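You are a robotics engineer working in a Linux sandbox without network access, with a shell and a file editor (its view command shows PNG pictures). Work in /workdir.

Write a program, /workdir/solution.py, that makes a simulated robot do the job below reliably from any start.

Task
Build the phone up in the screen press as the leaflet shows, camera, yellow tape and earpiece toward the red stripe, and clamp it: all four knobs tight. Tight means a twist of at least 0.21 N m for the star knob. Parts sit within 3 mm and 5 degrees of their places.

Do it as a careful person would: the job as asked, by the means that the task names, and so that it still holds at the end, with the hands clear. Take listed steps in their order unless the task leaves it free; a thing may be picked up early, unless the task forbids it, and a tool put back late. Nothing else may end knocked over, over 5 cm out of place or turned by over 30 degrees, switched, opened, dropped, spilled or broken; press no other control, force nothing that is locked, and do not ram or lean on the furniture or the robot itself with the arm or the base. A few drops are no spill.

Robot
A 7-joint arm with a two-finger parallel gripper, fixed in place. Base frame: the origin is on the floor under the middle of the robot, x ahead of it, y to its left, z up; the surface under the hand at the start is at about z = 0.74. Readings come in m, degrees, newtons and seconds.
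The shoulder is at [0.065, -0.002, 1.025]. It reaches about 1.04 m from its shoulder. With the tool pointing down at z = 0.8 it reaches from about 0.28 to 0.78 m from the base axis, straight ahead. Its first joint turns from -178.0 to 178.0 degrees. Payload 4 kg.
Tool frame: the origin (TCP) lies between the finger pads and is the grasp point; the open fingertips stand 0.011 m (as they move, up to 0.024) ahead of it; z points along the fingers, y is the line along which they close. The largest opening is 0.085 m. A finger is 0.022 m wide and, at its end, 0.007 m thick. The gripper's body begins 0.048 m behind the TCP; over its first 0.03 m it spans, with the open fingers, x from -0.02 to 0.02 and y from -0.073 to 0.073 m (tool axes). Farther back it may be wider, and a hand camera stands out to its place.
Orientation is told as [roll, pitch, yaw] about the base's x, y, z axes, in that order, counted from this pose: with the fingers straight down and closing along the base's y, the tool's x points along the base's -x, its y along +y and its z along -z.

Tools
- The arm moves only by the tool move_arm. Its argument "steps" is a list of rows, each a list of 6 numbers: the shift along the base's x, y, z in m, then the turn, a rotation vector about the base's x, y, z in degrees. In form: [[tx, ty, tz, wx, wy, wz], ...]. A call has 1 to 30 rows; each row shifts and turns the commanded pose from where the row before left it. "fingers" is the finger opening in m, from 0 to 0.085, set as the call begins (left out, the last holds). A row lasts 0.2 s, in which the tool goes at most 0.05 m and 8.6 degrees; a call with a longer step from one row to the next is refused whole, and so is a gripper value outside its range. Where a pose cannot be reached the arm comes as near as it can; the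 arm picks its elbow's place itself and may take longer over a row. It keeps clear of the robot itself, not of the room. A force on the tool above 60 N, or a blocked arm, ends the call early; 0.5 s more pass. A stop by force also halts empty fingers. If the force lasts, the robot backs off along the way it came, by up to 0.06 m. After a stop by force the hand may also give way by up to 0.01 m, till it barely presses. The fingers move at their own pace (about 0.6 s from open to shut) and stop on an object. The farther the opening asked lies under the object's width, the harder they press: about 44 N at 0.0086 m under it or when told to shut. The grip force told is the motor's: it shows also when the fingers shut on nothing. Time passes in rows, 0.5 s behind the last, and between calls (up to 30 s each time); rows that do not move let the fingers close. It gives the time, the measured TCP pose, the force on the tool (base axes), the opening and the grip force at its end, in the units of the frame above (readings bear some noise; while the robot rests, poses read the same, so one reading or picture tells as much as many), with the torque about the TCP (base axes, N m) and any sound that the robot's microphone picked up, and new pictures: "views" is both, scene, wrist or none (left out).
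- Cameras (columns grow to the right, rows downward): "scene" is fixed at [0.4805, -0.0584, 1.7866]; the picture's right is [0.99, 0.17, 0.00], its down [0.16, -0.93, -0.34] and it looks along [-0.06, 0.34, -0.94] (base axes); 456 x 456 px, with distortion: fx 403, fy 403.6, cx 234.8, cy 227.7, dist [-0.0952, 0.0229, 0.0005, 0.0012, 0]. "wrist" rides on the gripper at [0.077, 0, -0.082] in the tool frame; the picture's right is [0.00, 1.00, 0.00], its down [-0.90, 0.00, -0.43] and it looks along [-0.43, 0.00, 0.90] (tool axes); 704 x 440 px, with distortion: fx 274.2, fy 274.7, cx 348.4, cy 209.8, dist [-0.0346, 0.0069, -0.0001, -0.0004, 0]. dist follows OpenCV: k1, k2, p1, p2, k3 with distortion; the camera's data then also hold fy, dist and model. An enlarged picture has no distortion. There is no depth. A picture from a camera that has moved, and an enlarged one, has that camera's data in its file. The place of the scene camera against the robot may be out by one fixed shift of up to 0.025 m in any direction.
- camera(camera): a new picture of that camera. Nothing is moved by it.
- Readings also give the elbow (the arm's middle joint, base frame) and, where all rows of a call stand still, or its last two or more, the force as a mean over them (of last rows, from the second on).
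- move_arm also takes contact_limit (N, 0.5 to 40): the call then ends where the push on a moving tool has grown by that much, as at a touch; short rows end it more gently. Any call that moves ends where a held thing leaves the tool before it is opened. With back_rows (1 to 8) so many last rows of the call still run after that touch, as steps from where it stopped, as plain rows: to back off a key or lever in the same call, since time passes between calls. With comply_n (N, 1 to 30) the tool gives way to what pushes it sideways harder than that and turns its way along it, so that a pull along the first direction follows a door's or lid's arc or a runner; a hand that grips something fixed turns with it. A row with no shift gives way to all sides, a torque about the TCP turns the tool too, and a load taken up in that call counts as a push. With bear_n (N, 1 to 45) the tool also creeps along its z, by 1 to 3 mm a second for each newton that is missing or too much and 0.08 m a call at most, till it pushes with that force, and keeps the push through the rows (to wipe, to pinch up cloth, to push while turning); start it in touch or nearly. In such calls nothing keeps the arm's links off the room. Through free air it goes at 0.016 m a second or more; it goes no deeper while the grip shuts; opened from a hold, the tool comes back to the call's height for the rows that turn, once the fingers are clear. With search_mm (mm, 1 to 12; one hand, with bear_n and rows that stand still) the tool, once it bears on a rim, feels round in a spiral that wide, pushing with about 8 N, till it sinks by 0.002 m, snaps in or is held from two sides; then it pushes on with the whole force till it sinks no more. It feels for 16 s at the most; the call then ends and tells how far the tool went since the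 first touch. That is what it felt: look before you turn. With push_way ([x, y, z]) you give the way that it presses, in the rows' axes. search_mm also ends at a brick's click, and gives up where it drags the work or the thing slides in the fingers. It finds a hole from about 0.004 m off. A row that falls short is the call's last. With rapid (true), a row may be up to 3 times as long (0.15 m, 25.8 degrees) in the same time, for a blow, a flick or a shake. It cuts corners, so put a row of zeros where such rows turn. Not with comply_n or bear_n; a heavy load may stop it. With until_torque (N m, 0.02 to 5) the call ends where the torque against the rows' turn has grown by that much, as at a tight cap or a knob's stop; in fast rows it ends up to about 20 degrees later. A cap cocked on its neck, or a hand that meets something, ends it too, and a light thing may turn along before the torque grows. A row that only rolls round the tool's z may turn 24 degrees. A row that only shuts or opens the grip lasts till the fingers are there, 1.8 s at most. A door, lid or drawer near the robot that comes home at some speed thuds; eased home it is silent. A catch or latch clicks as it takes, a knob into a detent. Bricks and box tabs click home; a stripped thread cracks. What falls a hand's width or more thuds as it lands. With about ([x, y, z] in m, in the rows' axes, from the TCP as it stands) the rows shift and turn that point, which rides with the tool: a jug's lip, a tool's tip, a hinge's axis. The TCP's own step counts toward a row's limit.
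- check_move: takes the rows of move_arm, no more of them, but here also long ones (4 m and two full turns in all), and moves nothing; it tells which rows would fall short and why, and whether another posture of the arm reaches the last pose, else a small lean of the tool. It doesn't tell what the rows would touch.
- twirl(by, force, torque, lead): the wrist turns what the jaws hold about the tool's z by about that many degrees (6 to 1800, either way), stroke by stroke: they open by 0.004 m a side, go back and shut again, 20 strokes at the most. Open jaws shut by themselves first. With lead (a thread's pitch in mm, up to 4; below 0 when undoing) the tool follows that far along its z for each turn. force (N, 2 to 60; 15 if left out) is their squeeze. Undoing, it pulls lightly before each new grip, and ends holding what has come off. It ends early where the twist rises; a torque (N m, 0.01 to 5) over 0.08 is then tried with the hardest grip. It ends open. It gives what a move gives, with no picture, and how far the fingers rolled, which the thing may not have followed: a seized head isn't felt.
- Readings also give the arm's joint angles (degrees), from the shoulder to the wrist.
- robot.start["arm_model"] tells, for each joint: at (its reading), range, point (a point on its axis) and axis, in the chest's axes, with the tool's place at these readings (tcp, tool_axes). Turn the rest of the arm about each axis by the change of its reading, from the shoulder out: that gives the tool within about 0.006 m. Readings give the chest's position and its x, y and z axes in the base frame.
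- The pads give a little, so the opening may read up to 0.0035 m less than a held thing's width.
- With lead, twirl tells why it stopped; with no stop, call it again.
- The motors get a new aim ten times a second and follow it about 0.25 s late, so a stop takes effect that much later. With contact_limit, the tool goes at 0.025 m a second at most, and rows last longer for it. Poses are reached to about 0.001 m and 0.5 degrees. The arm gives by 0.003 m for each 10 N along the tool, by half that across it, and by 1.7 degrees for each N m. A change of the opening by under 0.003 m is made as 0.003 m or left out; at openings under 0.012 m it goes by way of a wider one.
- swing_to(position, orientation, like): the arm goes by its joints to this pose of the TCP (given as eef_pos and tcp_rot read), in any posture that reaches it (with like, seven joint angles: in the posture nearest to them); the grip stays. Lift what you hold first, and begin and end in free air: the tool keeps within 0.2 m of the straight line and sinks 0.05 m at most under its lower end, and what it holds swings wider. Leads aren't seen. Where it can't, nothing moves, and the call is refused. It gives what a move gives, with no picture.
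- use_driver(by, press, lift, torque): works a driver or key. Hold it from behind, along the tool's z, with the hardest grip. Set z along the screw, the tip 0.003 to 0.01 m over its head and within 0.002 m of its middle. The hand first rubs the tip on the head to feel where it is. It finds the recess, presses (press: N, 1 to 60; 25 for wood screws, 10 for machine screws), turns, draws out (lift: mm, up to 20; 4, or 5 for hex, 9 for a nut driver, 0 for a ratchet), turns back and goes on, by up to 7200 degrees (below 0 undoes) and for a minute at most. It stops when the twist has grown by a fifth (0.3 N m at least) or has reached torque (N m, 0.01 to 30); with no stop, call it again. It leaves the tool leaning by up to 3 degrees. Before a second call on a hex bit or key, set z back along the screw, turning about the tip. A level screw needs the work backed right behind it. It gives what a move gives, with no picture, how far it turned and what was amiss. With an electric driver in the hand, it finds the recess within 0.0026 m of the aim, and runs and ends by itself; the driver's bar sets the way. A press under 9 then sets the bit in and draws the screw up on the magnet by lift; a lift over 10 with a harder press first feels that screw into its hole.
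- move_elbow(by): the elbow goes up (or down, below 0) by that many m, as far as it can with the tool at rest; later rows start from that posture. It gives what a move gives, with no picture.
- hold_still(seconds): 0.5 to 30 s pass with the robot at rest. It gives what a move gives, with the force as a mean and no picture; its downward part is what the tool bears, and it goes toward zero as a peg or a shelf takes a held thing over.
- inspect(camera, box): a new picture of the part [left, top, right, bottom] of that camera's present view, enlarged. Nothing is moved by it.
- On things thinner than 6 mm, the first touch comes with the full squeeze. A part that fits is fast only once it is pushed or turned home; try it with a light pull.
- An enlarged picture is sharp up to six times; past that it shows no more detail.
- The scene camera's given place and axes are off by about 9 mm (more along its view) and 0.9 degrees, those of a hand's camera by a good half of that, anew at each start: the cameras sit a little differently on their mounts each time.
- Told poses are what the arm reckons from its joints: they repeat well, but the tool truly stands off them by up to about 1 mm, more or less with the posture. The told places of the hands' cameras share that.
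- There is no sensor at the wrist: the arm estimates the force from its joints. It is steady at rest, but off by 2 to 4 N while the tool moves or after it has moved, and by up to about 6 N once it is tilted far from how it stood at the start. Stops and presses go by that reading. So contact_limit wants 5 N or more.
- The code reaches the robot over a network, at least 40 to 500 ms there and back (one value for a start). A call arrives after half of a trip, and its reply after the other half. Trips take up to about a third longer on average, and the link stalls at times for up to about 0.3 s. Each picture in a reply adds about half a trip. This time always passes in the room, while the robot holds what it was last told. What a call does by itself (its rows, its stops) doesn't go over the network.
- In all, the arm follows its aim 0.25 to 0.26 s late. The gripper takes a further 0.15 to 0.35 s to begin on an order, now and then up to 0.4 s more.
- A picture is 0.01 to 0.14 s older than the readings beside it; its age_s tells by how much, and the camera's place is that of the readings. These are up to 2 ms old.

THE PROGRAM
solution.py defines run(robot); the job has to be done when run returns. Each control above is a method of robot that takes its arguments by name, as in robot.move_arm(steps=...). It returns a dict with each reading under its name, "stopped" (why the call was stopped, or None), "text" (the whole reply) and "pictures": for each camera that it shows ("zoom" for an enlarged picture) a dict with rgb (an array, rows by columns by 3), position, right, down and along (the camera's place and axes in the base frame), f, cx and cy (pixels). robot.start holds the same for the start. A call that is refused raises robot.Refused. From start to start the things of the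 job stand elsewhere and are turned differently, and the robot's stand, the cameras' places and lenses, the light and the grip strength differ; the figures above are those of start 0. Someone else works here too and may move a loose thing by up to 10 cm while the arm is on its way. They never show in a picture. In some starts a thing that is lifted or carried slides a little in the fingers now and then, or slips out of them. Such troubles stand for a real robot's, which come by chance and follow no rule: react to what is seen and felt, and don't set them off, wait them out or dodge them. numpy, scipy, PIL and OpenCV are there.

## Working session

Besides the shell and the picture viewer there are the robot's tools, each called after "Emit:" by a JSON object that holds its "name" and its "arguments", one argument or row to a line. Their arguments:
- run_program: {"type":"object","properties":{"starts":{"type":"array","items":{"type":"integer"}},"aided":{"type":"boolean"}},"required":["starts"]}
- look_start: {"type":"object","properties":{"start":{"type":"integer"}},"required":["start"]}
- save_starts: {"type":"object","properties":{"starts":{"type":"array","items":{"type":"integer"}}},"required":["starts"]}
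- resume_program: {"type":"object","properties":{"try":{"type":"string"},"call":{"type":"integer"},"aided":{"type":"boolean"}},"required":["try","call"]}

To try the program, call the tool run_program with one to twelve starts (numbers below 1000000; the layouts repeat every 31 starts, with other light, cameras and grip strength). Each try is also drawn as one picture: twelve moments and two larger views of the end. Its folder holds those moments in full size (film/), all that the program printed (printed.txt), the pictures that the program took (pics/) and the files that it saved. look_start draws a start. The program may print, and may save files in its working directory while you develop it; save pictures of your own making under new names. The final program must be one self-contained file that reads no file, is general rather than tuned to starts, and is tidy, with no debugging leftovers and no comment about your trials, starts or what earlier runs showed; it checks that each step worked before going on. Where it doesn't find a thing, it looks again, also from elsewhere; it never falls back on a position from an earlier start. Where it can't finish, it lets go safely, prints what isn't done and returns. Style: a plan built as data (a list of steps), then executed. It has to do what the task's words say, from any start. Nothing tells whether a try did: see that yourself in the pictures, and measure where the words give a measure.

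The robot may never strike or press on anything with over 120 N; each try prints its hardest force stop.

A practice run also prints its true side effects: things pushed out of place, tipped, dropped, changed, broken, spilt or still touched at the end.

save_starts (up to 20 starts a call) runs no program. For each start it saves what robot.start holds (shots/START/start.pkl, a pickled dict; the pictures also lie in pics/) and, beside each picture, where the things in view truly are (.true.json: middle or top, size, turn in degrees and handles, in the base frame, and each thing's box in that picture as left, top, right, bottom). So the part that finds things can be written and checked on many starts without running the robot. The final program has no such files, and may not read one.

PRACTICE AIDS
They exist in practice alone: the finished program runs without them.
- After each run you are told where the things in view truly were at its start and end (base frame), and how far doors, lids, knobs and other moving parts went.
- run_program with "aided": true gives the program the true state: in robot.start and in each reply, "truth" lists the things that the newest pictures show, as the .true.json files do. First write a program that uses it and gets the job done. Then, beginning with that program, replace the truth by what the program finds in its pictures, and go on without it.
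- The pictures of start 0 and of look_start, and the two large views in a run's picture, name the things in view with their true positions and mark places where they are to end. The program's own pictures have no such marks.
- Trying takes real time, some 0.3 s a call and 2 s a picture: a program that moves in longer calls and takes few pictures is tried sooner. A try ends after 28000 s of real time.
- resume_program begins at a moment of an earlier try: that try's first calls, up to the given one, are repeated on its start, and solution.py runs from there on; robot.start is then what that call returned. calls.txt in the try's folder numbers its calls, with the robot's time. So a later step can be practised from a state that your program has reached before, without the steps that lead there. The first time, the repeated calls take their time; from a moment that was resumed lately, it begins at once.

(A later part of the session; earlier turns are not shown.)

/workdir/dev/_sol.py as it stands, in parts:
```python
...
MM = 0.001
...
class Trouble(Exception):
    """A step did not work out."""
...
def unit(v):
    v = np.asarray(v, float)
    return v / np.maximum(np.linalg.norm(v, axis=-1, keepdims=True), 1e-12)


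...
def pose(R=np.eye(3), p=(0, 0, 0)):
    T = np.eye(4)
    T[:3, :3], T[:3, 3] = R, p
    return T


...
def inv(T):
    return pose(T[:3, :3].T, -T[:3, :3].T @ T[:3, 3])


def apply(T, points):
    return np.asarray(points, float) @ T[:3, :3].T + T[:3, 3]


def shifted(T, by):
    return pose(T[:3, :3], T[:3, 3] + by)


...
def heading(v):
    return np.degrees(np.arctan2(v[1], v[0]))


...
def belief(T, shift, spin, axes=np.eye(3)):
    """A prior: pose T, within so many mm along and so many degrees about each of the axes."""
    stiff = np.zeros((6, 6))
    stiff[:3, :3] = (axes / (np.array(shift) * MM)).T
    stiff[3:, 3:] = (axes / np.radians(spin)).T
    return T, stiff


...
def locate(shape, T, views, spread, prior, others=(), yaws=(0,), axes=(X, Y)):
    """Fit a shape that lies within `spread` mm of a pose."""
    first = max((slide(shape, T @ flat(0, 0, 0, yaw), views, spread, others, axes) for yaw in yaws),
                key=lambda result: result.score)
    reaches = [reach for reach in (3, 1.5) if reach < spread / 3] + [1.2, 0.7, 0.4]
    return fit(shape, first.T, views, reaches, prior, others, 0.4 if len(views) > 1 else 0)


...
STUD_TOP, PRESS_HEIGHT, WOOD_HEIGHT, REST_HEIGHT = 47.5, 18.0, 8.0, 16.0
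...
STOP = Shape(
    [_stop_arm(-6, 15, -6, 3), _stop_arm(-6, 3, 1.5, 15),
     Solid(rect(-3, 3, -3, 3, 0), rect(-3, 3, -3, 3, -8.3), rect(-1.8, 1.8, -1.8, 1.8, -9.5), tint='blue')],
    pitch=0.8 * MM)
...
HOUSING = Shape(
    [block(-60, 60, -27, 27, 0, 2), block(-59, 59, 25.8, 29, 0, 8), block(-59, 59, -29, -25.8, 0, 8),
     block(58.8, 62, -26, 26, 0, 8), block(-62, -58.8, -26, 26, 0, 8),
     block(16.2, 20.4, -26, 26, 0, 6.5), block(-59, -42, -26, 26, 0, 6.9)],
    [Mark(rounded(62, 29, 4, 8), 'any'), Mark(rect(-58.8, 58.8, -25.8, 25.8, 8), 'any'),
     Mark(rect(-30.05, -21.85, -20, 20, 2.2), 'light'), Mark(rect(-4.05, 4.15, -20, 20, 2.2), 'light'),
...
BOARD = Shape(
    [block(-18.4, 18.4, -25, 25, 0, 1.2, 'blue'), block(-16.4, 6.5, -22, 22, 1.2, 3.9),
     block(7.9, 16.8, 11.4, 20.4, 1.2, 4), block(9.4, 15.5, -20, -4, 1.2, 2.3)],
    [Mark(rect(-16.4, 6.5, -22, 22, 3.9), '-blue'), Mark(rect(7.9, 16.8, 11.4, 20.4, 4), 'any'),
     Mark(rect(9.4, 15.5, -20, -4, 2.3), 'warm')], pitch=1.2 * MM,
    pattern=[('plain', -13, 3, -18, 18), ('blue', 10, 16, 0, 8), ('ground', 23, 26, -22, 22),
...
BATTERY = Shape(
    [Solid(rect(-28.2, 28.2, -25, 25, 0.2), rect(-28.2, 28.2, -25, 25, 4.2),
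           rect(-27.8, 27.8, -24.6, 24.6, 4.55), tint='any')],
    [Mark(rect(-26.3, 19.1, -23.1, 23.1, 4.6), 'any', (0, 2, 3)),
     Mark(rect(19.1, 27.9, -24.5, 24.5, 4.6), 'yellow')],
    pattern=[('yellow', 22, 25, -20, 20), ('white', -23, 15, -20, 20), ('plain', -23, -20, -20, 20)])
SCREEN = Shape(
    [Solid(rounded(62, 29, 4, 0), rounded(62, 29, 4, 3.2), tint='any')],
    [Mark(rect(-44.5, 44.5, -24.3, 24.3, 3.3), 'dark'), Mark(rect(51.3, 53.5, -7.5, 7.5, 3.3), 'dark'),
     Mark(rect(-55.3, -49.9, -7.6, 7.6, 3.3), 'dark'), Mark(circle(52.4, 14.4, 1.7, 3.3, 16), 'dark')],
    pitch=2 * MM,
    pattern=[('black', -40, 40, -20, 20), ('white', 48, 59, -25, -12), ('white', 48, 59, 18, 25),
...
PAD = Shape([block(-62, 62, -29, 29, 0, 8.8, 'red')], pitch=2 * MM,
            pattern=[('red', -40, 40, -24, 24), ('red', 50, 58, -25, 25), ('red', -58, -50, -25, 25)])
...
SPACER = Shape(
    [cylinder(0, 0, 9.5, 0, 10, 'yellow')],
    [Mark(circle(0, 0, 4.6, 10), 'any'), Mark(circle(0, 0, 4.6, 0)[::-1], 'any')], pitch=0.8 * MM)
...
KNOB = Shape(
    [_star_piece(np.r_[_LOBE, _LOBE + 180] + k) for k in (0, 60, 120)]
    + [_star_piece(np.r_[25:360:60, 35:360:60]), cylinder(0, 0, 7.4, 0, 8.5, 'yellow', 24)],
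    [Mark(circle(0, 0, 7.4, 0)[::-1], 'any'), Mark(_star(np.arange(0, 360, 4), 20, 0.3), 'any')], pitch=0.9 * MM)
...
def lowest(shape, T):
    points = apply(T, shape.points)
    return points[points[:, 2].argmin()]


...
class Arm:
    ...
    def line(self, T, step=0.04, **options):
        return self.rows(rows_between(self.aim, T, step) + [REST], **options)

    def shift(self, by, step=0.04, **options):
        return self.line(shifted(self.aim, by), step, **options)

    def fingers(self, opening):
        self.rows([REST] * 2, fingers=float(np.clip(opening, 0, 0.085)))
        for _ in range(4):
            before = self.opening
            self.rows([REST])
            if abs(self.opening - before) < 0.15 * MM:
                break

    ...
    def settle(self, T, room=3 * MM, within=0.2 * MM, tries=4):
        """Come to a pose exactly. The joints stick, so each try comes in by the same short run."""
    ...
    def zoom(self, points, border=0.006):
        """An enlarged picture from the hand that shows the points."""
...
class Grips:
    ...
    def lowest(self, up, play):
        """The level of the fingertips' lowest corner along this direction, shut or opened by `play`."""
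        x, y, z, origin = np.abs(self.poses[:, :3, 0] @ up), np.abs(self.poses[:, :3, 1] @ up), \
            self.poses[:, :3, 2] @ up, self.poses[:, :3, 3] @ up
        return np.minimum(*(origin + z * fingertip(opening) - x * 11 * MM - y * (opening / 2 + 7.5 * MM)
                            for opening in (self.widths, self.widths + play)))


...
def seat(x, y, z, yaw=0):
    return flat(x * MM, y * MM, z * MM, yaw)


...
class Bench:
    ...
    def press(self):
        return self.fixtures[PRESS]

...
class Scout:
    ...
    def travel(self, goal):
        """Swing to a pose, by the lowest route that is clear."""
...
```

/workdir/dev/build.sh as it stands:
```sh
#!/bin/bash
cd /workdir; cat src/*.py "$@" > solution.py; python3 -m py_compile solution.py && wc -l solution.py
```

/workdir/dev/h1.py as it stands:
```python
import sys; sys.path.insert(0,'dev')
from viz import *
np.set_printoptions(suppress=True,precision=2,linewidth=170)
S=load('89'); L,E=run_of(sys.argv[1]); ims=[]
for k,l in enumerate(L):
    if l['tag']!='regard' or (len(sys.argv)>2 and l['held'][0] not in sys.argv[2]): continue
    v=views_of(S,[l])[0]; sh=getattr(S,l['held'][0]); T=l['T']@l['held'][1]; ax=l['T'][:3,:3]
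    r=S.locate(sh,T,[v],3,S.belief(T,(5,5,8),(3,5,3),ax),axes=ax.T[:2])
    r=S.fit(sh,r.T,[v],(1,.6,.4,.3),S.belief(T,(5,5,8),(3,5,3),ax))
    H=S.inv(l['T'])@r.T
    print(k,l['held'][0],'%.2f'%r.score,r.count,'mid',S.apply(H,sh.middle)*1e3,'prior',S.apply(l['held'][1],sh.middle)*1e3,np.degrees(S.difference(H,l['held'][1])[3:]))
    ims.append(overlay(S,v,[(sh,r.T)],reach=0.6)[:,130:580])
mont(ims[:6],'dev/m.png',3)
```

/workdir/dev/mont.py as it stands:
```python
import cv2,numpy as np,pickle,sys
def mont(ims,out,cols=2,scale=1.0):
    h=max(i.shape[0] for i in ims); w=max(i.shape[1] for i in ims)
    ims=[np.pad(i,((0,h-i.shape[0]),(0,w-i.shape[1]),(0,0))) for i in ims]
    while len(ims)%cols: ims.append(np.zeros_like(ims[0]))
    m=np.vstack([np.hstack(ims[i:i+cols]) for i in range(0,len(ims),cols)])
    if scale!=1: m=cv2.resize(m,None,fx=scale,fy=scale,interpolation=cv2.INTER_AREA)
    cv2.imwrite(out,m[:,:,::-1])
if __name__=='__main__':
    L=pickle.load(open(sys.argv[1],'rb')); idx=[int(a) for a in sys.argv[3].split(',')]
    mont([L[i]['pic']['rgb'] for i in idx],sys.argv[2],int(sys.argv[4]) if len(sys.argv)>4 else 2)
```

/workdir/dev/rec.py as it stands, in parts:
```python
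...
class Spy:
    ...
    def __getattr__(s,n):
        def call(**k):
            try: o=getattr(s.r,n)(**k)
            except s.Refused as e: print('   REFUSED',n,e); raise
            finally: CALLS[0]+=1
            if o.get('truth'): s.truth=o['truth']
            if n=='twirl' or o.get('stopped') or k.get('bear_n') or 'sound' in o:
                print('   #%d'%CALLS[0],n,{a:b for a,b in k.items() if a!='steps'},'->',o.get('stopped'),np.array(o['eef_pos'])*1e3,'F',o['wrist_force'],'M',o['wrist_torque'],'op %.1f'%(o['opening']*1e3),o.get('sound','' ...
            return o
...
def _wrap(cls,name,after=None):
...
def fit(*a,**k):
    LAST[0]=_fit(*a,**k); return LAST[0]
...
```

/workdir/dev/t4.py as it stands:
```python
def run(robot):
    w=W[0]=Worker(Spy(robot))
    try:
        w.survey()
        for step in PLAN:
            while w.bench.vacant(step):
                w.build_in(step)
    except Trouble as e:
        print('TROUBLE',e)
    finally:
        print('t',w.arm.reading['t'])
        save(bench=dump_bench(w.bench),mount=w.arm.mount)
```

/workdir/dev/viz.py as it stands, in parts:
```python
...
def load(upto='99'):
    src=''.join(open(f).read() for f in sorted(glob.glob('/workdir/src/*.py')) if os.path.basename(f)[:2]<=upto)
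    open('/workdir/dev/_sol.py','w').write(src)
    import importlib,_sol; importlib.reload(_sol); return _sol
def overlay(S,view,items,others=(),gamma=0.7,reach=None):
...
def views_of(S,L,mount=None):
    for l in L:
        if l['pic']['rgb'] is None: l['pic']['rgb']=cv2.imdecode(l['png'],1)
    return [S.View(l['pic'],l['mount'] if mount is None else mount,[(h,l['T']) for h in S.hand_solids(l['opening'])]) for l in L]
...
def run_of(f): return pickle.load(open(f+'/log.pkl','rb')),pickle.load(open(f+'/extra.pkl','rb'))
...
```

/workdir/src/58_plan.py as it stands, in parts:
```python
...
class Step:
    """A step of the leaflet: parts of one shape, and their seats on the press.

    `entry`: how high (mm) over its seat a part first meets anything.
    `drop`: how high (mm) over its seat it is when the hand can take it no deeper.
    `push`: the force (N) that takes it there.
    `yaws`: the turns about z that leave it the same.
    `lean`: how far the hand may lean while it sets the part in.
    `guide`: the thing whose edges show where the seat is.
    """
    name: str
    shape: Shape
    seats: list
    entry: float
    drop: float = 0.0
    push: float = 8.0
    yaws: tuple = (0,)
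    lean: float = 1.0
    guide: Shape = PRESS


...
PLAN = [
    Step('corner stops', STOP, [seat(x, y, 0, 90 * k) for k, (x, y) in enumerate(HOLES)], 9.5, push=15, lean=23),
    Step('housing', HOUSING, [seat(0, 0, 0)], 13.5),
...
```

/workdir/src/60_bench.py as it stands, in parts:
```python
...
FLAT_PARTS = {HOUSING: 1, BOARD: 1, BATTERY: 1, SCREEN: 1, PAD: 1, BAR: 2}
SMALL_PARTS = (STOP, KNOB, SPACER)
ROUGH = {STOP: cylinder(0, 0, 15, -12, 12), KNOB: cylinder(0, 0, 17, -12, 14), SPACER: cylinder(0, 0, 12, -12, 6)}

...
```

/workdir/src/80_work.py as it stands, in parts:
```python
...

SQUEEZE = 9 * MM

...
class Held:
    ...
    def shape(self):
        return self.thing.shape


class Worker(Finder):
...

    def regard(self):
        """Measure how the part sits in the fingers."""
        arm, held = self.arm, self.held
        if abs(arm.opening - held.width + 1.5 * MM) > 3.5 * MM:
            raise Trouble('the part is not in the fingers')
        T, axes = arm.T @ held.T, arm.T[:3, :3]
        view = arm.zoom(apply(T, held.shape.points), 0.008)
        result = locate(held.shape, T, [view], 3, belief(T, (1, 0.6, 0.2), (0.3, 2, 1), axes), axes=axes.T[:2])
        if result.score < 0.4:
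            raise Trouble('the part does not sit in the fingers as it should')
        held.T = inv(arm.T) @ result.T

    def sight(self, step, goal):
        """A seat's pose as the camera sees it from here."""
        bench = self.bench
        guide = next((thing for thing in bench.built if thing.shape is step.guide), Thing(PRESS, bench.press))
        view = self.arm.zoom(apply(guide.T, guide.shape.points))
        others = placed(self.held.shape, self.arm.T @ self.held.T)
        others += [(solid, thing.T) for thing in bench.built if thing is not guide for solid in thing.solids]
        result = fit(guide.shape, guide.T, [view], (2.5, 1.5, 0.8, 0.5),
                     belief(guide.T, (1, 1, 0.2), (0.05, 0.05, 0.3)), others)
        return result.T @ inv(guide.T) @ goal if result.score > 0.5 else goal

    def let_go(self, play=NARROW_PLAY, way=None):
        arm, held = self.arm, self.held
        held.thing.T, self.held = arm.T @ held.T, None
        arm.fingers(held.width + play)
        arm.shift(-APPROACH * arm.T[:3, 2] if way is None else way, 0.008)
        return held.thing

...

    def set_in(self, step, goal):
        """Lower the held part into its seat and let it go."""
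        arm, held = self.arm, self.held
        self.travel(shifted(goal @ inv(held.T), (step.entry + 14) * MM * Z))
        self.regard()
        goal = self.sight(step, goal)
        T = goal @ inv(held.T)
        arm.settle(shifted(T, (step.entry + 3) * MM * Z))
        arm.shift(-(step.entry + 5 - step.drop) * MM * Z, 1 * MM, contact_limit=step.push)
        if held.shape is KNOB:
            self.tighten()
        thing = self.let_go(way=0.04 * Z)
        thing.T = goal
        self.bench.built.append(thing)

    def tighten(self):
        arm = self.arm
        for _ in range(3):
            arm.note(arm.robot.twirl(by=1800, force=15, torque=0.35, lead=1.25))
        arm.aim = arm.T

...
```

View /workdir/dev/m.png

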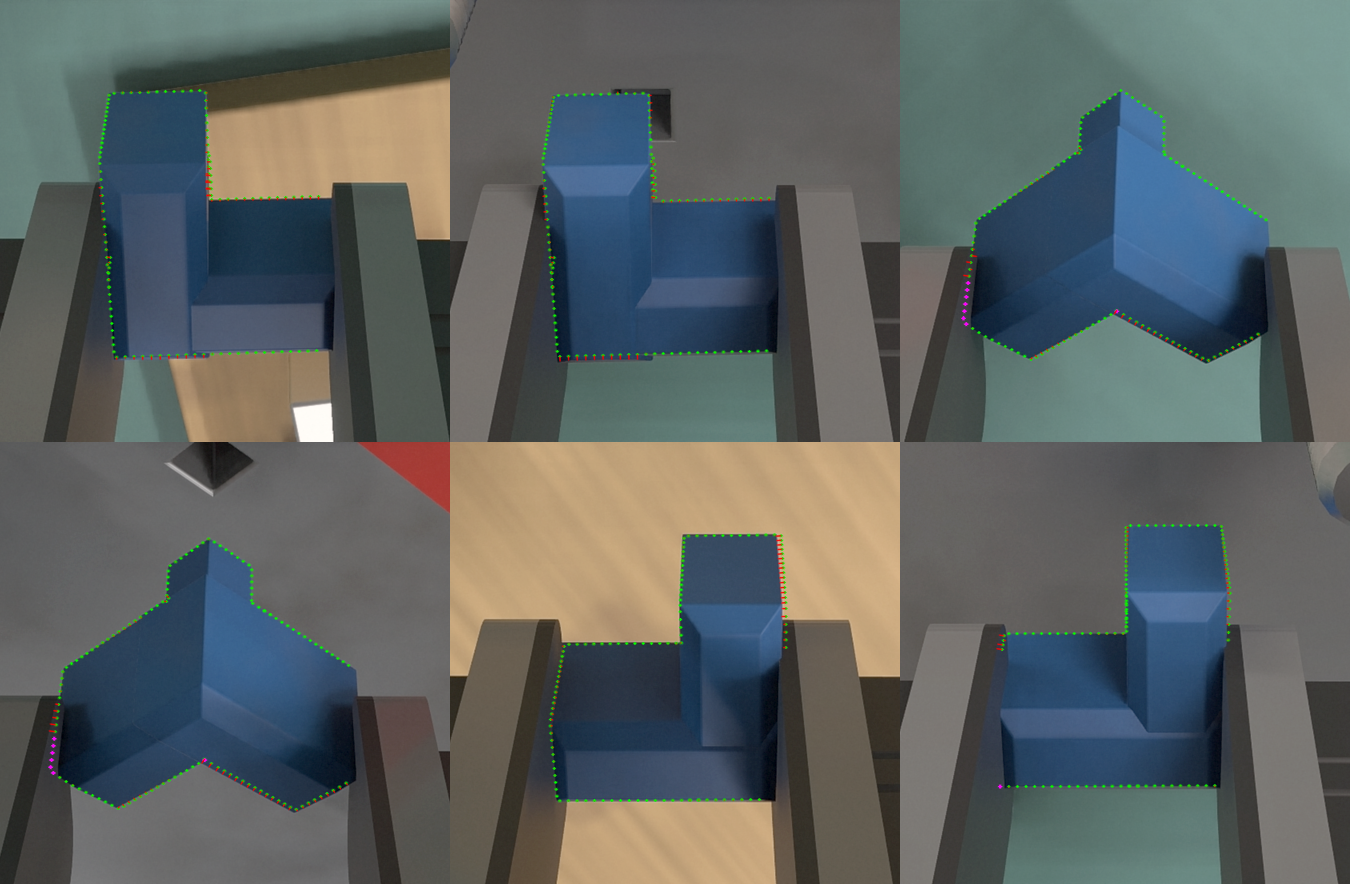

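```bash
cd /workdir
python3 - <<'E'
p='/workdir/src/80_work.py'; s=open(p).read()
old=s[s.index("        T, axes = arm.T @ held.T, arm.T[:3, :3]"):s.index("    def sight(")]
new='''        T, across = arm.T @ held.T, arm.T[:3, 1]
        side = unit(np.cross(across, Z))
        axes = np.column_stack([side, across, np.cross(side, across)])
        view = arm.zoom(apply(T, held.shape.points), 0.008)
        result = locate(held.shape, T, [view], 6, belief(T, (0.15, 1, 3), (0.3, 1.5, 0.7), axes), axes=axes.T[1:])
        if result.score < 0.35:
            raise Trouble('the part does not sit in the fingers as it should')
        held.T = inv(arm.T) @ result.T

'''
s=s.replace(old,new)
old=s[s.index("    def set_in("):s.index("    def tighten(")]
new='''    def lower(self, level, push):
        """Sink to a level in short steps, giving way sideways; tells how far over it the hand was held up."""
        arm, give = self.arm, push * YIELD
        while True:
            lag = arm.T[:3, 3] - arm.aim[:3, 3]
            left = arm.aim[2, 3] - level + give
            if lag[2] > give or left < 0.1 * MM:
                return arm.T[2, 3] - level
            aside = lag * [1, 1, 0] * (np.linalg.norm(lag[:2]) > 0.4 * MM)
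            if not arm.shift(aside - min(left, 2.5 * MM) * Z, 1.3 * MM):
                return arm.T[2, 3] - level

    def set_in(self, step, goal):
        """Lower the held part into its seat and let it go."""
        arm, held, bench = self.arm, self.held, self.bench
        over = bench.press[2, 3] + (STUD_TOP + 12) * MM - lowest(held.shape, goal)[2]
        self.travel(shifted(goal @ inv(held.T), over * Z))
        arm.line(shifted(goal @ inv(held.T), (step.entry + 12) * MM * Z), 0.015)
        goal = self.sight(step, goal)
        self.regard()
        T = goal @ inv(held.T)
        arm.settle(shifted(T, (step.entry + 3) * MM * Z))
        short = self.lower(T[2, 3] + step.drop * MM, step.push)
        if held.shape is KNOB:
            self.tighten()
        thing = self.let_go(way=0.04 * Z)
        thing.T = goal
        self.bench.built.append(thing)

'''
s=s.replace(old,new).replace("SQUEEZE = 9 * MM","SQUEEZE, YIELD = 9 * MM, 0.3 * MM")
open(p,'w').write(s)
p='/workdir/src/58_plan.py'; s=open(p).read()
s=s.replace("push=15, ","push=10, ").replace("push: float = 8.0","push: float = 6.0")
open(p,'w').write(s)
E
cat >> dev/rec.py <<'E'
_wrap(Worker,'lower',lambda s,a,r,p:'short %.1f lag %s F %s'%(r*1e3,(s.arm.T[:3,3]-s.arm.aim[:3,3])*1e3,s.arm.force))
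E
dev/build.sh dev/rec.py dev/t4.py
```

```text
1906 solution.py
```

Emit:
{"name": "run_program", "arguments": {
  "starts": [0]
}}

```text
start 0: the program ran to its end; ended at 371 s after 189 calls; force stops 0; side effects: none; picture: runs/015_start0/film.png
truly, at the start (base frame, m): gold phone housing middle [0.224, 0.453, 0.76], turned -53.0 degrees; blue logic board middle [0.16, 0.588, 0.758], turned -53.0 degrees; flat phone battery middle [0.248, 0.654, 0.758], turned -53.0 degrees; new phone screen middle [0.296, 0.507, 0.758], turned -53.0 degrees; orange pressure pad middle [0.368, 0.561, 0.76], turned -53.0 degrees; blue corner stop middle [0.686, 0.339, 0.751], turned 125.0 degrees; blue corner stop middle [0.725, -0.015, 0.751], turned -98.0 degrees; blue corner stop middle [0.44, 0.233, 0.746], turned -54.0 degrees; blue corner stop middle [0.728, 0.164, 0.759], turned -168.0 degrees; clamp bar middle [0.624, 0.26, 0.761], turned -45.0 degrees; clamp bar middle [0.663, 0.22, 0.761], turned -45.0 degrees; yellow spacer middle [0.537, 0.495, 0.745], turned -157.0 degrees; yellow spacer middle [0.615, 0.454, 0.745], turned -51.0 degrees; yellow spacer middle [0.54, 0.049, 0.745], turned 53.0 degrees; yellow spacer middle [0.472, 0.114, 0.745], turned 92.0 degrees; star knob middle [0.893, 0.102, 0.75], turned -105.0 degrees
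truly, at the end (base frame, m): gold phone housing middle [0.375, 0.425, 0.771], turned -50.0 degrees; blue logic board middle [0.16, 0.588, 0.758], turned -53.0 degrees; new phone screen middle [0.296, 0.507, 0.758], turned -53.0 degrees; orange pressure pad middle [0.368, 0.561, 0.76], turned -53.0 degrees; blue corner stop middle [0.498, 0.297, 0.76], turned -135.0 degrees; blue corner stop middle [0.533, 0.338, 0.764], turned -52.0 degrees; blue corner stop middle [0.452, 0.423, 0.769], turned 45.0 degrees; clamp bar middle [0.624, 0.26, 0.761], turned -45.0 degrees; clamp bar middle [0.663, 0.22, 0.761], turned -45.0 degrees; yellow spacer middle [0.537, 0.495, 0.745], turned -157.0 degrees; yellow spacer middle [0.615, 0.454, 0.745], turned -51.0 degrees; yellow spacer middle [0.54, 0.049, 0.745], turned 53.0 degrees; yellow spacer middle [0.472, 0.114, 0.745], turned 92.0 degrees; star knob middle [0.893, 0.102, 0.75], turned -105.0 degrees; star knob middle [0.832, 0.258, 0.75], turned 61.0 degrees; star knob middle [0.589, 0.002, 0.75], turned -168.0 degrees
 #56 p20 short 6.5 lag [0.15 0.12 3.79] F [-0.3  0.   6.5]
 let_go #56 [64.8 33.3  6.5] yaw -179.9 tilt 0.3 F [-0.3  0.   6.5]
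 inspect #63 p22 0.32 [ 2.46  3.14 -0.63] [-0.3  2.3 -1.4]
 examine_small #68 p25 STOP True [679.2 339.9 750.1] yaw -54.6 tilt 0.0
 choose #68 p25 w21+12 0>0 seat
 pick #77 p26 True 0.81 op 20.9 grip 43
 regard #78 p27 0.70 [-0.02  0.45 -0.24  0.   -0.03  0.08] op 20.9
 sight #82 p28 0.97 [0.21 0.17 0.05] [-0.  0.  0.]
 regard #83 p29 0.86 [-0.   -0.33  0.13  0.    0.06 -0.02] op 20.9
 lower #94 p29 short 0.5 lag [-0.1   0.1   3.46] F [-0.7 -1.1  7. ]
 let_go #94 [-65.5 -32.3   0.5] yaw -0.0 tilt 0.3 F [-0.7 -1.1  7. ]
 inspect #101 p31 0.70 [-0.46 -0.45  0.67] [-1.   2.4  0.8]
 examine_small #106 p34 STOP True [723.9 158.4 758.1] yaw 12.2 tilt 0.0
 choose #106 p34 w21+12 0>0 seat
 pick #115 p35 True 0.86 op 20.9 grip 36
 regard #116 p36 0.68 [-0.01  0.35 -0.01 -0.   -0.05  0.09] op 20.9
 sight #120 p37 0.94 [-0.36 -0.06 -0.05] [ 0.  0. -0.]
 regard #121 p38 0.60 [ 0.02 -0.37  3.42 -0.01 -0.2  -0.06] op 20.9
 lower #129 p38 short 6.4 lag [0.   0.   3.34] F [-0.5 -2.1  6.2]
 let_go #129 [-65.2  33.9   6.4] yaw -90.2 tilt 0.2 F [-0.5 -2.1  6.2]
 inspect #136 p40 0.33 [-1.72 -1.42  2.04] [ 2.1  0.5 -0.4]
 examine_small #141 p43 STOP True [728.8 -20.2 750.1] yaw 82.1 tilt 0.0
 choose #141 p43 w21+12 0>0 seat
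 pick #150 p44 True 0.93 op 21.2 grip 35
 regard #151 p45 0.65 [ 0.    1.42  0.46  0.03 -0.14  0.07] op 21.2
 sight #154 p46 0.98 [ 0.24 -0.05 -0.09] [0.  0.  0.1]
 regard #155 p47 0.70 [ 0.02 -1.34 -0.18 -0.04 -0.07  0.17] op 21.2
 lower #166 p47 short 0.6 lag [-0.2   0.1   3.59] F [-2.1 -0.9  6.5]
 let_go #166 [ 65.2 -31.7   0.5] yaw 90.1 tilt 0.5 F [-2.1 -0.9  6.5]
 inspect #173 p49 0.83 [0.01 0.05 0.09] [ 0.6 -0.1 -0.2]
 examine_flat #178 p52 HOUSING True [224.1 451.8 756.6] yaw -53.0 tilt 0.0 0.96
 choose #178 p52 w58+12 0>0 seat
 pick #187 p53 True 0.88 op 58.0 grip 35
 regard #188 p54 0.92 [-0.14 -0.09 -0.35 -0.01  0.3  -0.07] op 58.0
   #189 swing_to {'position': [0.47325731837560575, 0.35992430341681547, 0.8693378395565045], 'orientation': [-0.00828504702891478, -0.30353980254023377, -45.08295375098468], 'like': [41.219491385292336, 41.3997935912791, 0.0, 79.52530130141722, 0.3537689396703184, 59.06407923487021, 93.51569594077081]} -> the held thing left the tool; the commanded pose is now the measured one [381.4 414.  843.8] F [2.0, -1.1, 0.8] M [0.11, 0.15, -0.34] op 49.0  
TROUBLE the arm was stopped on its way
t 371.0
```

```bash
cd /workdir; head -20 runs/015_start0/printed.txt; ls runs/015_start0/film; python3 dev/h1.py runs/015_start0; tail -5 runs/015_start0/calls.txt | cut -c1-300
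```

```text
 calibrate #28 p13 [473.2 359.8 758.6] yaw -45.0 tilt 0.0
 examine_small #34 p16 STOP True [446.4 231.9 749.6] yaw 126.2 tilt 42.7
 choose #34 p16 w30+12 23>20 seat
 pick #43 p17 True 0.89 op 29.5 grip 35
 regard #44 p18 0.45 [-1.19  0.3   2.96 -0.04  0.18  0.08] op 29.5
 sight #47 p19 0.94 [ 0.47 -0.37  0.05] [0. 0. 0.]
 regard #48 p20 0.53 [-0.09  0.35 -0.25 -0.01  0.11 -0.02] op 29.5
 lower #56 p20 short 6.5 lag [0.15 0.12 3.79] F [-0.3  0.   6.5]
 let_go #56 [64.8 33.3  6.5] yaw -179.9 tilt 0.3 F [-0.3  0.   6.5]
 inspect #63 p22 0.32 [ 2.46  3.14 -0.63] [-0.3  2.3 -1.4]
 examine_small #68 p25 STOP True [679.2 339.9 750.1] yaw -54.6 tilt 0.0
 choose #68 p25 w21+12 0>0 seat
 pick #77 p26 True 0.81 op 20.9 grip 43
 regard #78 p27 0.70 [-0.02  0.45 -0.24  0.   -0.03  0.08] op 20.9
 sight #82 p28 0.97 [0.21 0.17 0.05] [-0.  0.  0.]
 regard #83 p29 0.86 [-0.   -0.33  0.13  0.    0.06 -0.02] op 20.9
 lower #94 p29 short 0.5 lag [-0.1   0.1   3.46] F [-0.7 -1.1  7. ]
 let_go #94 [-65.5 -32.3   0.5] yaw -0.0 tilt 0.3 F [-0.7 -1.1  7. ]
 inspect #101 p31 0.70 [-0.46 -0.45  0.67] [-1.   2.4  0.8]
 examine_small #106 p34 STOP True [723.9 158.4 758.1] yaw 12.2 tilt 0.0
00_0s.png
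01_20s.png
02_51s.png
03_75s.png
04_106s.png
05_129s.png
06_154s.png
07_188s.png
08_224s.png
09_272s.png
10_318s.png
11_371s.png
18 STOP 0.77 134 mid [ 8.71  0.76 26.99] prior [ 7.77 -0.   26.75] [-0.16  0.32 -0.1 ]
20 STOP 0.71 133 mid [ 7.81  0.69 26.99] prior [ 6.58  0.3  29.71] [ 0.04  0.08 -0.06]
27 STOP 0.94 81 mid [-6.63 -0.12 25.23] prior [-5.87 -0.   24.5 ] [-0.41  0.26 -0.48]
29 STOP 0.78 97 mid [-6.83  0.05 25.54] prior [-5.89  0.45 24.26] [1.3  0.21 1.06]
36 STOP 0.72 93 mid [ 5.61  0.19 24.8 ] prior [ 6.1  -0.   24.06] [ 0.3  -0.54  0.35]
38 STOP 0.71 119 mid [ 7.05  0.35 25.86] prior [ 6.09  0.35 24.05] [ 0.92 -1.77 -1.25]
45 STOP 0.79 100 mid [-6.76  1.02 25.54] prior [-5.86  0.   24.  ] [-0.18 -1.19  1.85]
47 STOP 0.91 79 mid [-6.88  0.24 25.41] prior [-5.85  1.42 24.46] [-1.14 -2.85  0.35]
54 HOUSING 0.93 479 mid [-0.04 -0.1  17.28] prior [ 0.19  0.   17.59] [ 0.05  0.09 -0.08]
185 366.3 s move_arm
186 367.1 s move_arm
187 368.7 s move_arm
188 368.8 s inspect
189 371.0 s swing_to
```

View /workdir/runs/015_start0/film.png

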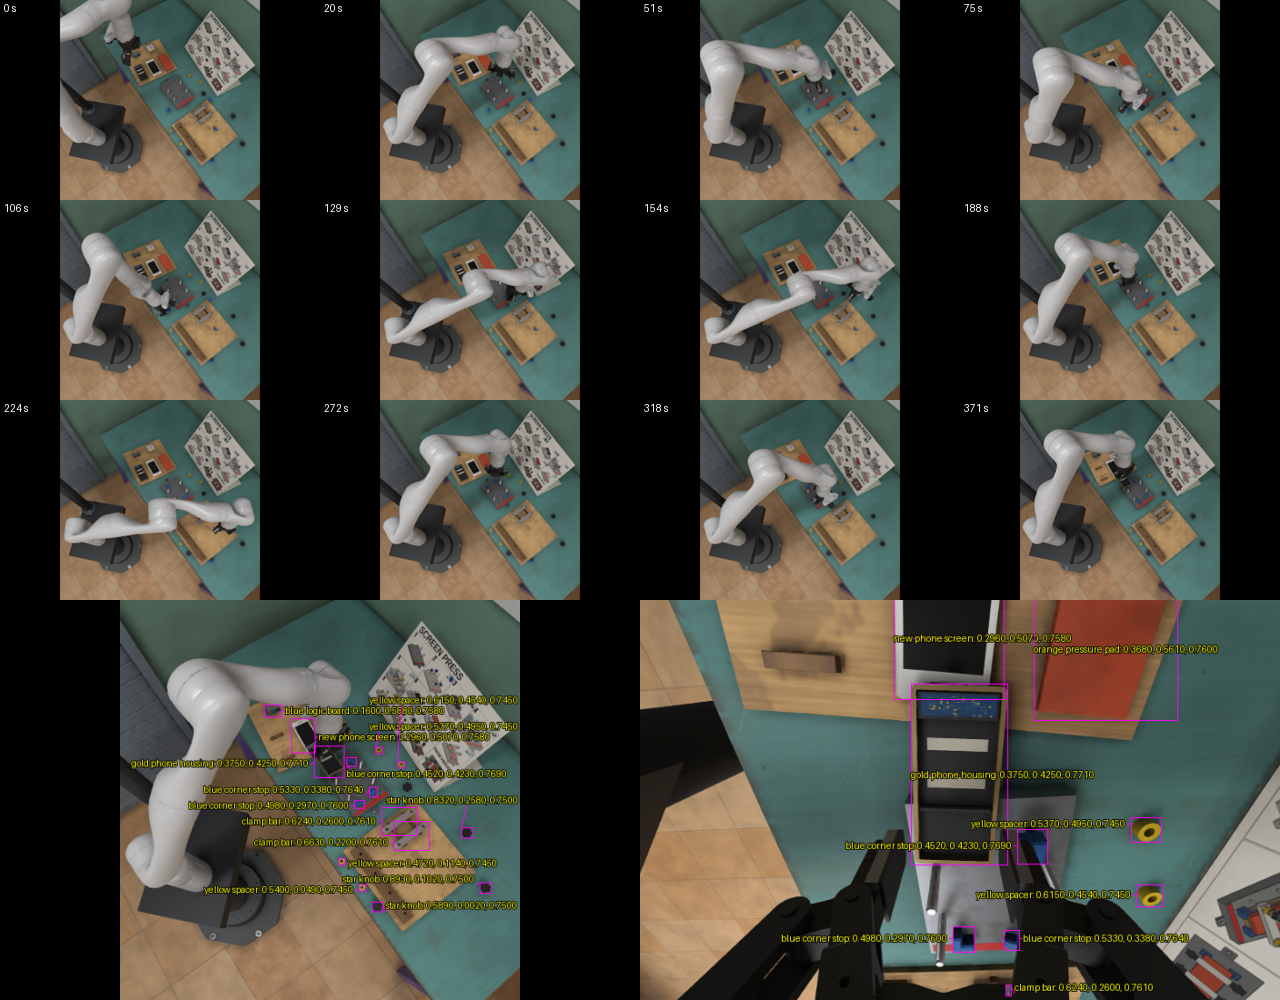

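```bash
cd /workdir; ls shots/0/pics; python3 -c "
import json,glob
d=json.load(open(glob.glob('shots/0/pics/*wrist*.true.json')[0])); print(str(d)[:900])"
```

```text
000_scene.json
000_scene.png
000_scene.true.json
000_wrist.json
000_wrist.png
000_wrist.true.json
{'time_s': 0.0, 'things': [{'name': 'gold phone housing', 'centre': [0.224, 0.453, 0.76], 'size': [0.124, 0.058, 0.008], 'yaw': -53.0, 'tilt': 0, 'foot_top_z': [0.756, 0.764], 'box': [362, 87, 456, 172]}, {'name': 'blue logic board', 'centre': [0.16, 0.588, 0.758], 'size': [0.037, 0.05, 0.004], 'yaw': -53.0, 'tilt': 0, 'foot_top_z': [0.756, 0.76], 'box': [489, 57, 531, 108]}, {'name': 'flat phone battery', 'centre': [0.248, 0.654, 0.758], 'size': [0.057, 0.05, 0.005], 'yaw': -53.0, 'tilt': 0, 'foot_top_z': [0.756, 0.761], 'box': [516, 122, 565, 172]}, {'name': 'new phone screen', 'centre': [0.296, 0.507, 0.758], 'size': [0.124, 0.058, 0.003], 'yaw': -53.0, 'tilt': 0, 'foot_top_z': [0.756, 0.759], 'box': [396, 140, 482, 212]}, {'name': 'orange pressure pad', 'centre': [0.368, 0.561, 0.76], 'size': [0.124, 0.058, 0.009], 'yaw': -53.0, 'tilt': 0, 'foot_top_z': [0.756, 0.765], 'box': [423, 1
```

```bash
cd /workdir
python3 - <<'E'
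p='/workdir/src/80_work.py'; s=open(p).read()
old=s[s.index("    def regard("):s.index("    def sight(")]
new='''    def regard(self, level=None):
        """Measure how the part sits in the fingers.

        One picture shows well where the part is across the line of sight, but poorly how far off
        it is. So its height is taken as before, or as the `level` that was felt, unless it has slid.
        """
        arm, held = self.arm, self.held
        if abs(arm.opening - held.width + 1.5 * MM) > 3.5 * MM:
            raise Trouble('the part is not in the fingers')
        shape, T, axes = held.shape, arm.T @ held.T, arm.T[:3, :3]
        view = arm.zoom(apply(T, shape.points), 0.008)
        if level is not None:
            sight = T[:3, 3] - view.eye
            T = shifted(T, sight * (level - T[2, 3]) / sight[2])
        result = locate(shape, T, [view], 6, belief(T, (3, 1, 0.1), (0.3, 1.5, 0.7), axes), axes=axes.T[:2])
        if level is None and (abs((result.T - T)[:3, 3] @ axes[:, 0]) > 1 * MM or result.score < 0.45):
            result = fit(shape, result.T, [view], (2, 1, 0.6, 0.4), belief(T, (1.2, 1, 1.2), (0.3, 2, 0.7), axes))
        if result.score < 0.35:
            raise Trouble('the part does not sit in the fingers as it should')
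        held.T = inv(arm.T) @ result.T

'''
s=s.replace(old,new)
old=s[s.index("    def set_in("):s.index("    def tighten(")]
new='''    def bring(self, step, goal):
        """Carry the held part over its seat. The phone's parts stay low and pass between the studs."""
        arm, held, press = self.arm, self.held, self.bench.press
        if held.shape in PHONE_PARTS:
            side = np.sign(apply(inv(press), arm.T[:3, 3])[0])
            gate = pose(goal[:3, :3], apply(press, [side * (0.05 + held.shape.points[:, 0].max()), 0, 0.031]))
            self.travel(gate @ inv(held.T))
            self.regard()
            arm.line(shifted(goal, Z * (gate - goal)[2, 3]) @ inv(held.T), 0.015)
        else:
            self.travel(shifted(goal @ inv(held.T), (step.entry + 18) * MM * Z))

    def set_in(self, step, goal):
        """Lower the held part into its seat and let it go."""
        arm, held, bench = self.arm, self.held, self.bench
        self.bring(step, goal)
        goal = self.sight(step, goal)
        self.regard()
        for attempt in range(3):
            arm.settle(shifted(goal @ inv(held.T), (step.entry + 4) * MM * Z))
            short = self.lower((goal @ inv(held.T))[2, 3] + step.drop * MM, step.push)
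            if short < max(0.4 * (step.entry - step.drop), 2) * MM:
                break
            self.regard(goal[2, 3] + step.entry * MM)
        if held.shape is KNOB:
            self.tighten()
        thing = self.let_go(way=0.04 * Z)
        thing.T = goal
        self.bench.built.append(thing)

'''
s=s.replace(old,new)
open(p,'w').write(s)
p='/workdir/src/60_bench.py'; s=open(p).read()
s=s.replace("SMALL_PARTS = (STOP, KNOB, SPACER)\n","PHONE_PARTS, SMALL_PARTS = (HOUSING, BOARD, BATTERY, SCREEN, PAD), (STOP, KNOB, SPACER)\n")
open(p,'w').write(s)
E
sed -i "s/^            while w.bench.vacant(step):/            while w.bench.vacant(step):/" dev/t4.py
python3 - <<'E'
p='/workdir/dev/rec.py'; s=open(p).read()
s=s.replace("{a:b for a,b in k.items() if a!='steps'}","{a:b for a,b in k.items() if a not in ('steps','position','orientation','like')}")
open(p,'w').write(s)
E
dev/build.sh dev/rec.py dev/t4.py
```

```text
1926 solution.py
```

Emit:
{"name": "run_program", "arguments": {
  "starts": [13,3]
}}

```text
start 13: the program ran to its end; ended at 89 s after 32 calls; force stops 0; side effects: none; picture: runs/016_start13/film.png
truly, at the start (base frame, m): gold phone housing middle [0.253, 0.294, 0.76], turned -44.0 degrees; blue logic board middle [0.169, 0.418, 0.758], turned -44.0 degrees; flat phone battery middle [0.245, 0.497, 0.758], turned -44.0 degrees; new phone screen middle [0.316, 0.359, 0.758], turned -44.0 degrees; orange pressure pad middle [0.378, 0.423, 0.76], turned -44.0 degrees; blue corner stop middle [0.32, 0.111, 0.751], turned 6.0 degrees; blue corner stop middle [0.807, 0.027, 0.759], turned 161.0 degrees; blue corner stop middle [0.476, 0.041, 0.751], turned -43.0 degrees; blue corner stop middle [0.586, -0.134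, 0.746], turned -163.0 degrees; clamp bar middle [0.624, 0.119, 0.761], turned -45.0 degrees; clamp bar middle [0.663, 0.079, 0.761], turned -45.0 degrees; yellow spacer middle [0.615, -0.052, 0.753], turned 50.0 degrees; yellow spacer middle [0.677, -0.012, 0.753], turned 140.0 degrees; yellow spacer middle [0.452, 0.07, 0.745], turned 128.0 degrees; yellow spacer middle [0.469, -0.005, 0.749], turned -78.0 degrees; star knob middle [0.525, 0.332, 0.75], turned 121.0 degrees
truly, at the end (base frame, m): gold phone housing middle [0.253, 0.294, 0.76], turned -44.0 degrees; blue logic board middle [0.169, 0.418, 0.758], turned -44.0 degrees; flat phone battery middle [0.245, 0.497, 0.758], turned -44.0 degrees; new phone screen middle [0.316, 0.359, 0.758], turned -44.0 degrees; orange pressure pad middle [0.378, 0.423, 0.76], turned -44.0 degrees; blue corner stop middle [0.32, 0.111, 0.751], turned 6.0 degrees; blue corner stop middle [0.807, 0.027, 0.759], turned 161.0 degrees; blue corner stop middle [0.476, 0.041, 0.751], turned -43.0 degrees; blue corner stop middle [0.586, -0.134, 0.746], turned -163.0 degrees; clamp bar middle [0.624, 0.119, 0.761], turned -45.0 degrees; clamp bar middle [0.663, 0.079, 0.761], turned -45.0 degrees; yellow spacer middle [0.615, -0.052, 0.753], turned 50.0 degrees; yellow spacer middle [0.677, -0.012, 0.753], turned 140.0 degrees; yellow spacer middle [0.452, 0.07, 0.745], turned 128.0 degrees; yellow spacer middle [0.469, -0.005, 0.749], turned -78.0 degrees; star knob middle [0.525, 0.332, 0.75], turned 121.0 degrees
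TROUBLE the press is not seen well enough
t 88.4

start 3: the program ran to its end; ended at 331 s after 167 calls; force stops 0; side effects: none; picture: runs/016_start3/film.png
truly, at the start (base frame, m): gold phone housing middle [0.21, 0.379, 0.76], turned -46.0 degrees; blue logic board middle [0.128, 0.505, 0.758], turned -46.0 degrees; flat phone battery middle [0.207, 0.582, 0.758], turned -46.0 degrees; new phone screen middle [0.274, 0.442, 0.758], turned -46.0 degrees; orange pressure pad middle [0.339, 0.504, 0.76], turned -46.0 degrees; blue corner stop middle [0.715, 0.24, 0.751], turned 62.0 degrees; blue corner stop middle [0.593, -0.049, 0.759], turned -21.0 degrees; blue corner stop middle [0.435, 0.149, 0.751], turned 91.0 degrees; blue corner stop middle [0.511, -0.015, 0.746], turned -14.0 degrees; clamp bar middle [0.624, 0.189, 0.761], turned -45.0 degrees; clamp bar middle [0.663, 0.15, 0.761], turned -45.0 degrees; yellow spacer middle [0.75, -0.118, 0.745], turned -87.0 degrees; yellow spacer middle [0.483, 0.137, 0.745], turned -112.0 degrees; yellow spacer middle [0.873, -0.051, 0.745], turned 27.0 degrees; yellow spacer middle [0.754, -0.047, 0.75], turned 14.0 degrees; star knob middle [0.346, 0.201, 0.75], turned -97.0 degrees
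truly, at the end (base frame, m): gold phone housing middle [0.21, 0.379, 0.76], turned -46.0 degrees; blue logic board middle [0.128, 0.505, 0.758], turned -46.0 degrees; flat phone battery middle [0.207, 0.582, 0.758], turned -46.0 degrees; new phone screen middle [0.274, 0.442, 0.758], turned -46.0 degrees; orange pressure pad middle [0.339, 0.504, 0.76], turned -46.0 degrees; blue corner stop middle [0.411, 0.313, 0.76], turned 135.0 degrees; blue corner stop middle [0.451, 0.353, 0.76], turned 45.0 degrees; blue corner stop middle [0.537, 0.267, 0.76], turned -45.0 degrees; blue corner stop middle [0.49, 0.112, 0.75], turned 126.0 degrees; clamp bar middle [0.624, 0.189, 0.761], turned -45.0 degrees; clamp bar middle [0.663, 0.15, 0.761], turned -45.0 degrees; yellow spacer middle [0.75, -0.118, 0.745], turned -87.0 degrees; yellow spacer middle [0.471, 0.133, 0.745], turned -117.0 degrees; yellow spacer middle [0.873, -0.051, 0.745], turned 27.0 degrees; yellow spacer middle [0.754, -0.047, 0.75], turned 14.0 degrees; star knob middle [0.346, 0.201, 0.75], turned -97.0 degrees
 calibrate #32 p15 [474.1 289.8 758.2] yaw -44.5 tilt 0.0
 examine_small #37 p18 STOP True [431.3 153.1 749.7] yaw -88.6 tilt 0.0
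 choose #37 p18 w21+12 0>0 seat
 pick #46 p19 True 0.76 op 20.8 grip 28
 regard #47 p20 0.67 [ 0.21  0.64  0.01  0.01  0.11 -0.06] op 20.8
 sight #50 p21 0.99 [-0.48  0.31 -0.12] [-0. -0. -0.]
 regard #51 p22 0.83 [ 0.81 -0.94 -0.02  0.02 -0.24 -0.08] op 20.8
 lower #59 p22 short 8.6 lag [-0.3   0.    4.93] F [-2.  -1.3  6.6]
 regard #60 p23 0.62 [ 0.73  0.15 -0.91  0.01 -0.22 -0.07] op 20.8
 lower #70 p23 short 1.5 lag [0.1  0.   3.21] F [-1.1 -2.9  3.1]
 let_go #70 [66.6 32.2  1.4] yaw -179.8 tilt 0.2 F [-1.1 -2.9  3.1]
 inspect #77 p25 0.82 [-0.08 -0.04  0.37] [-0.3  1.4  0.6]
 examine_small #82 p28 STOP True [713.9 246.1 749.7] yaw -117.7 tilt 0.0
 choose #82 p28 w21+12 0>0 seat
 pick #91 p29 True 0.73 op 20.8 grip 26
 regard #92 p30 0.68 [ 0.34  0.81  0.03  0.01  0.35 -0.06] op 20.8
 sight #95 p31 0.92 [ 0.01 -0.18 -0.14] [-0. -0. -0.]
 regard #96 p32 0.68 [-0.54 -1.06 -0.02 -0.01 -0.29  0.13] op 20.8
 lower #107 p32 short 0.4 lag [0.3  0.2  3.44] F [-1.2 -2.1  4.5]
 let_go #107 [-65.7 -32.2   0.3] yaw -0.1 tilt 0.2 F [-1.2 -2.1  4.5]
 inspect #114 p34 0.73 [-0.32  0.78  0.58] [ 1.  -0.1 -0. ]
 examine_small #119 p37 STOP True [599.2 -46.1 757.7] yaw 159.5 tilt 0.0
 choose #119 p37 w21+12 5>5 seat
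 pick #128 p38 True 0.85 op 21.3 grip 27
 regard #129 p39 0.56 [ 0.26 -0.76 -0.01  0.01  0.14 -0.18] op 21.3
 sight #132 p40 0.96 [-0.79  0.17 -0.14] [0. 0. 0.]
 regard #133 p41 0.70 [-0.35  0.64 -0.    0.03  0.05  0.04] op 21.3
 lower #144 p41 short 0.9 lag [0.1  0.   3.87] F [-1.1 -1.5  5.3]
 let_go #144 [-65.3  33.4   0.7] yaw -90.0 tilt 0.1 F [-1.1 -1.5  5.3]
 inspect #151 p43 0.79 [0.18 0.72 0.09] [1.1 0.8 0.2]
 examine_small #156 p46 STOP True [515.8 -11.5 749.1] yaw 167.5 tilt 42.7
 choose #156 p46 w30+12 23>20 seat
 pick #165 p47 True 0.75 op 29.1 grip 29
 regard #166 p48 0.79 [ 0.21  0.    0.   -0.03  0.01  0.2 ] op 29.1
   #167 swing_to {} -> the held thing left the tool; the commanded pose is now the measured one [510.  189.2 838.4] F [1.6, 0.6, 0.0] M [0.07, 0.17, -0.03] op 19.2  
TROUBLE the arm was stopped on its way
t 330.9
```

```bash
cd /workdir; cat > dev/c2.py <<'E'
import sys; sys.path.insert(0,'dev')
from viz import *
np.set_printoptions(suppress=True,precision=2,linewidth=170)
S=load('89'); ims=[]
for f in sys.argv[1:]:
  L,E=run_of(f)
  for k,l in enumerate(L):
    if l['tag']!='calibrate': continue
    v=views_of(S,[l])[0]; P=l['bench']['fixtures']['PRESS']
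    r=S.locate(S.PRESS,P,[v],26,S.belief(P,(15,15,8),(1,1,3)))
    print(k,'%.2f'%r.score,r.T[:3,3]*1e3,S.heading(r.T[:3,0]),'prior',P[:3,3]*1e3,S.heading(P[:3,0]))
    ims.append(cv2.resize(overlay(S,v,[(S.PRESS,r.T)],reach=0.6),None,fx=.66,fy=.66,interpolation=cv2.INTER_AREA))
mont(ims[:6],'dev/m.png',3)
E
python3 dev/c2.py runs/016_start13
```

```text
9 0.66 [480.   222.22 753.61] -44.66679962668764 prior [477.2  224.89 758.  ] -45.0
10 0.65 [467.66 217.17 751.69] -44.58480239213008 prior [477.2  224.89 758.  ] -45.0
11 0.58 [475.26 229.35 755.39] -44.5954433989622 prior [477.2  224.89 758.  ] -45.0
12 0.60 [476.54 228.99 755.22] -44.92999625644051 prior [477.2  224.89 758.  ] -45.0
13 0.62 [479.3  217.57 752.69] -44.93807847007314 prior [477.2  224.89 758.  ] -45.0
14 0.53 [460.   217.79 756.43] -44.38428616078869 prior [477.2  224.89 758.  ] -45.0
15 0.98 [472.8  212.43 748.15] -44.61908311813565 prior [477.2  224.89 758.  ] -45.0
```

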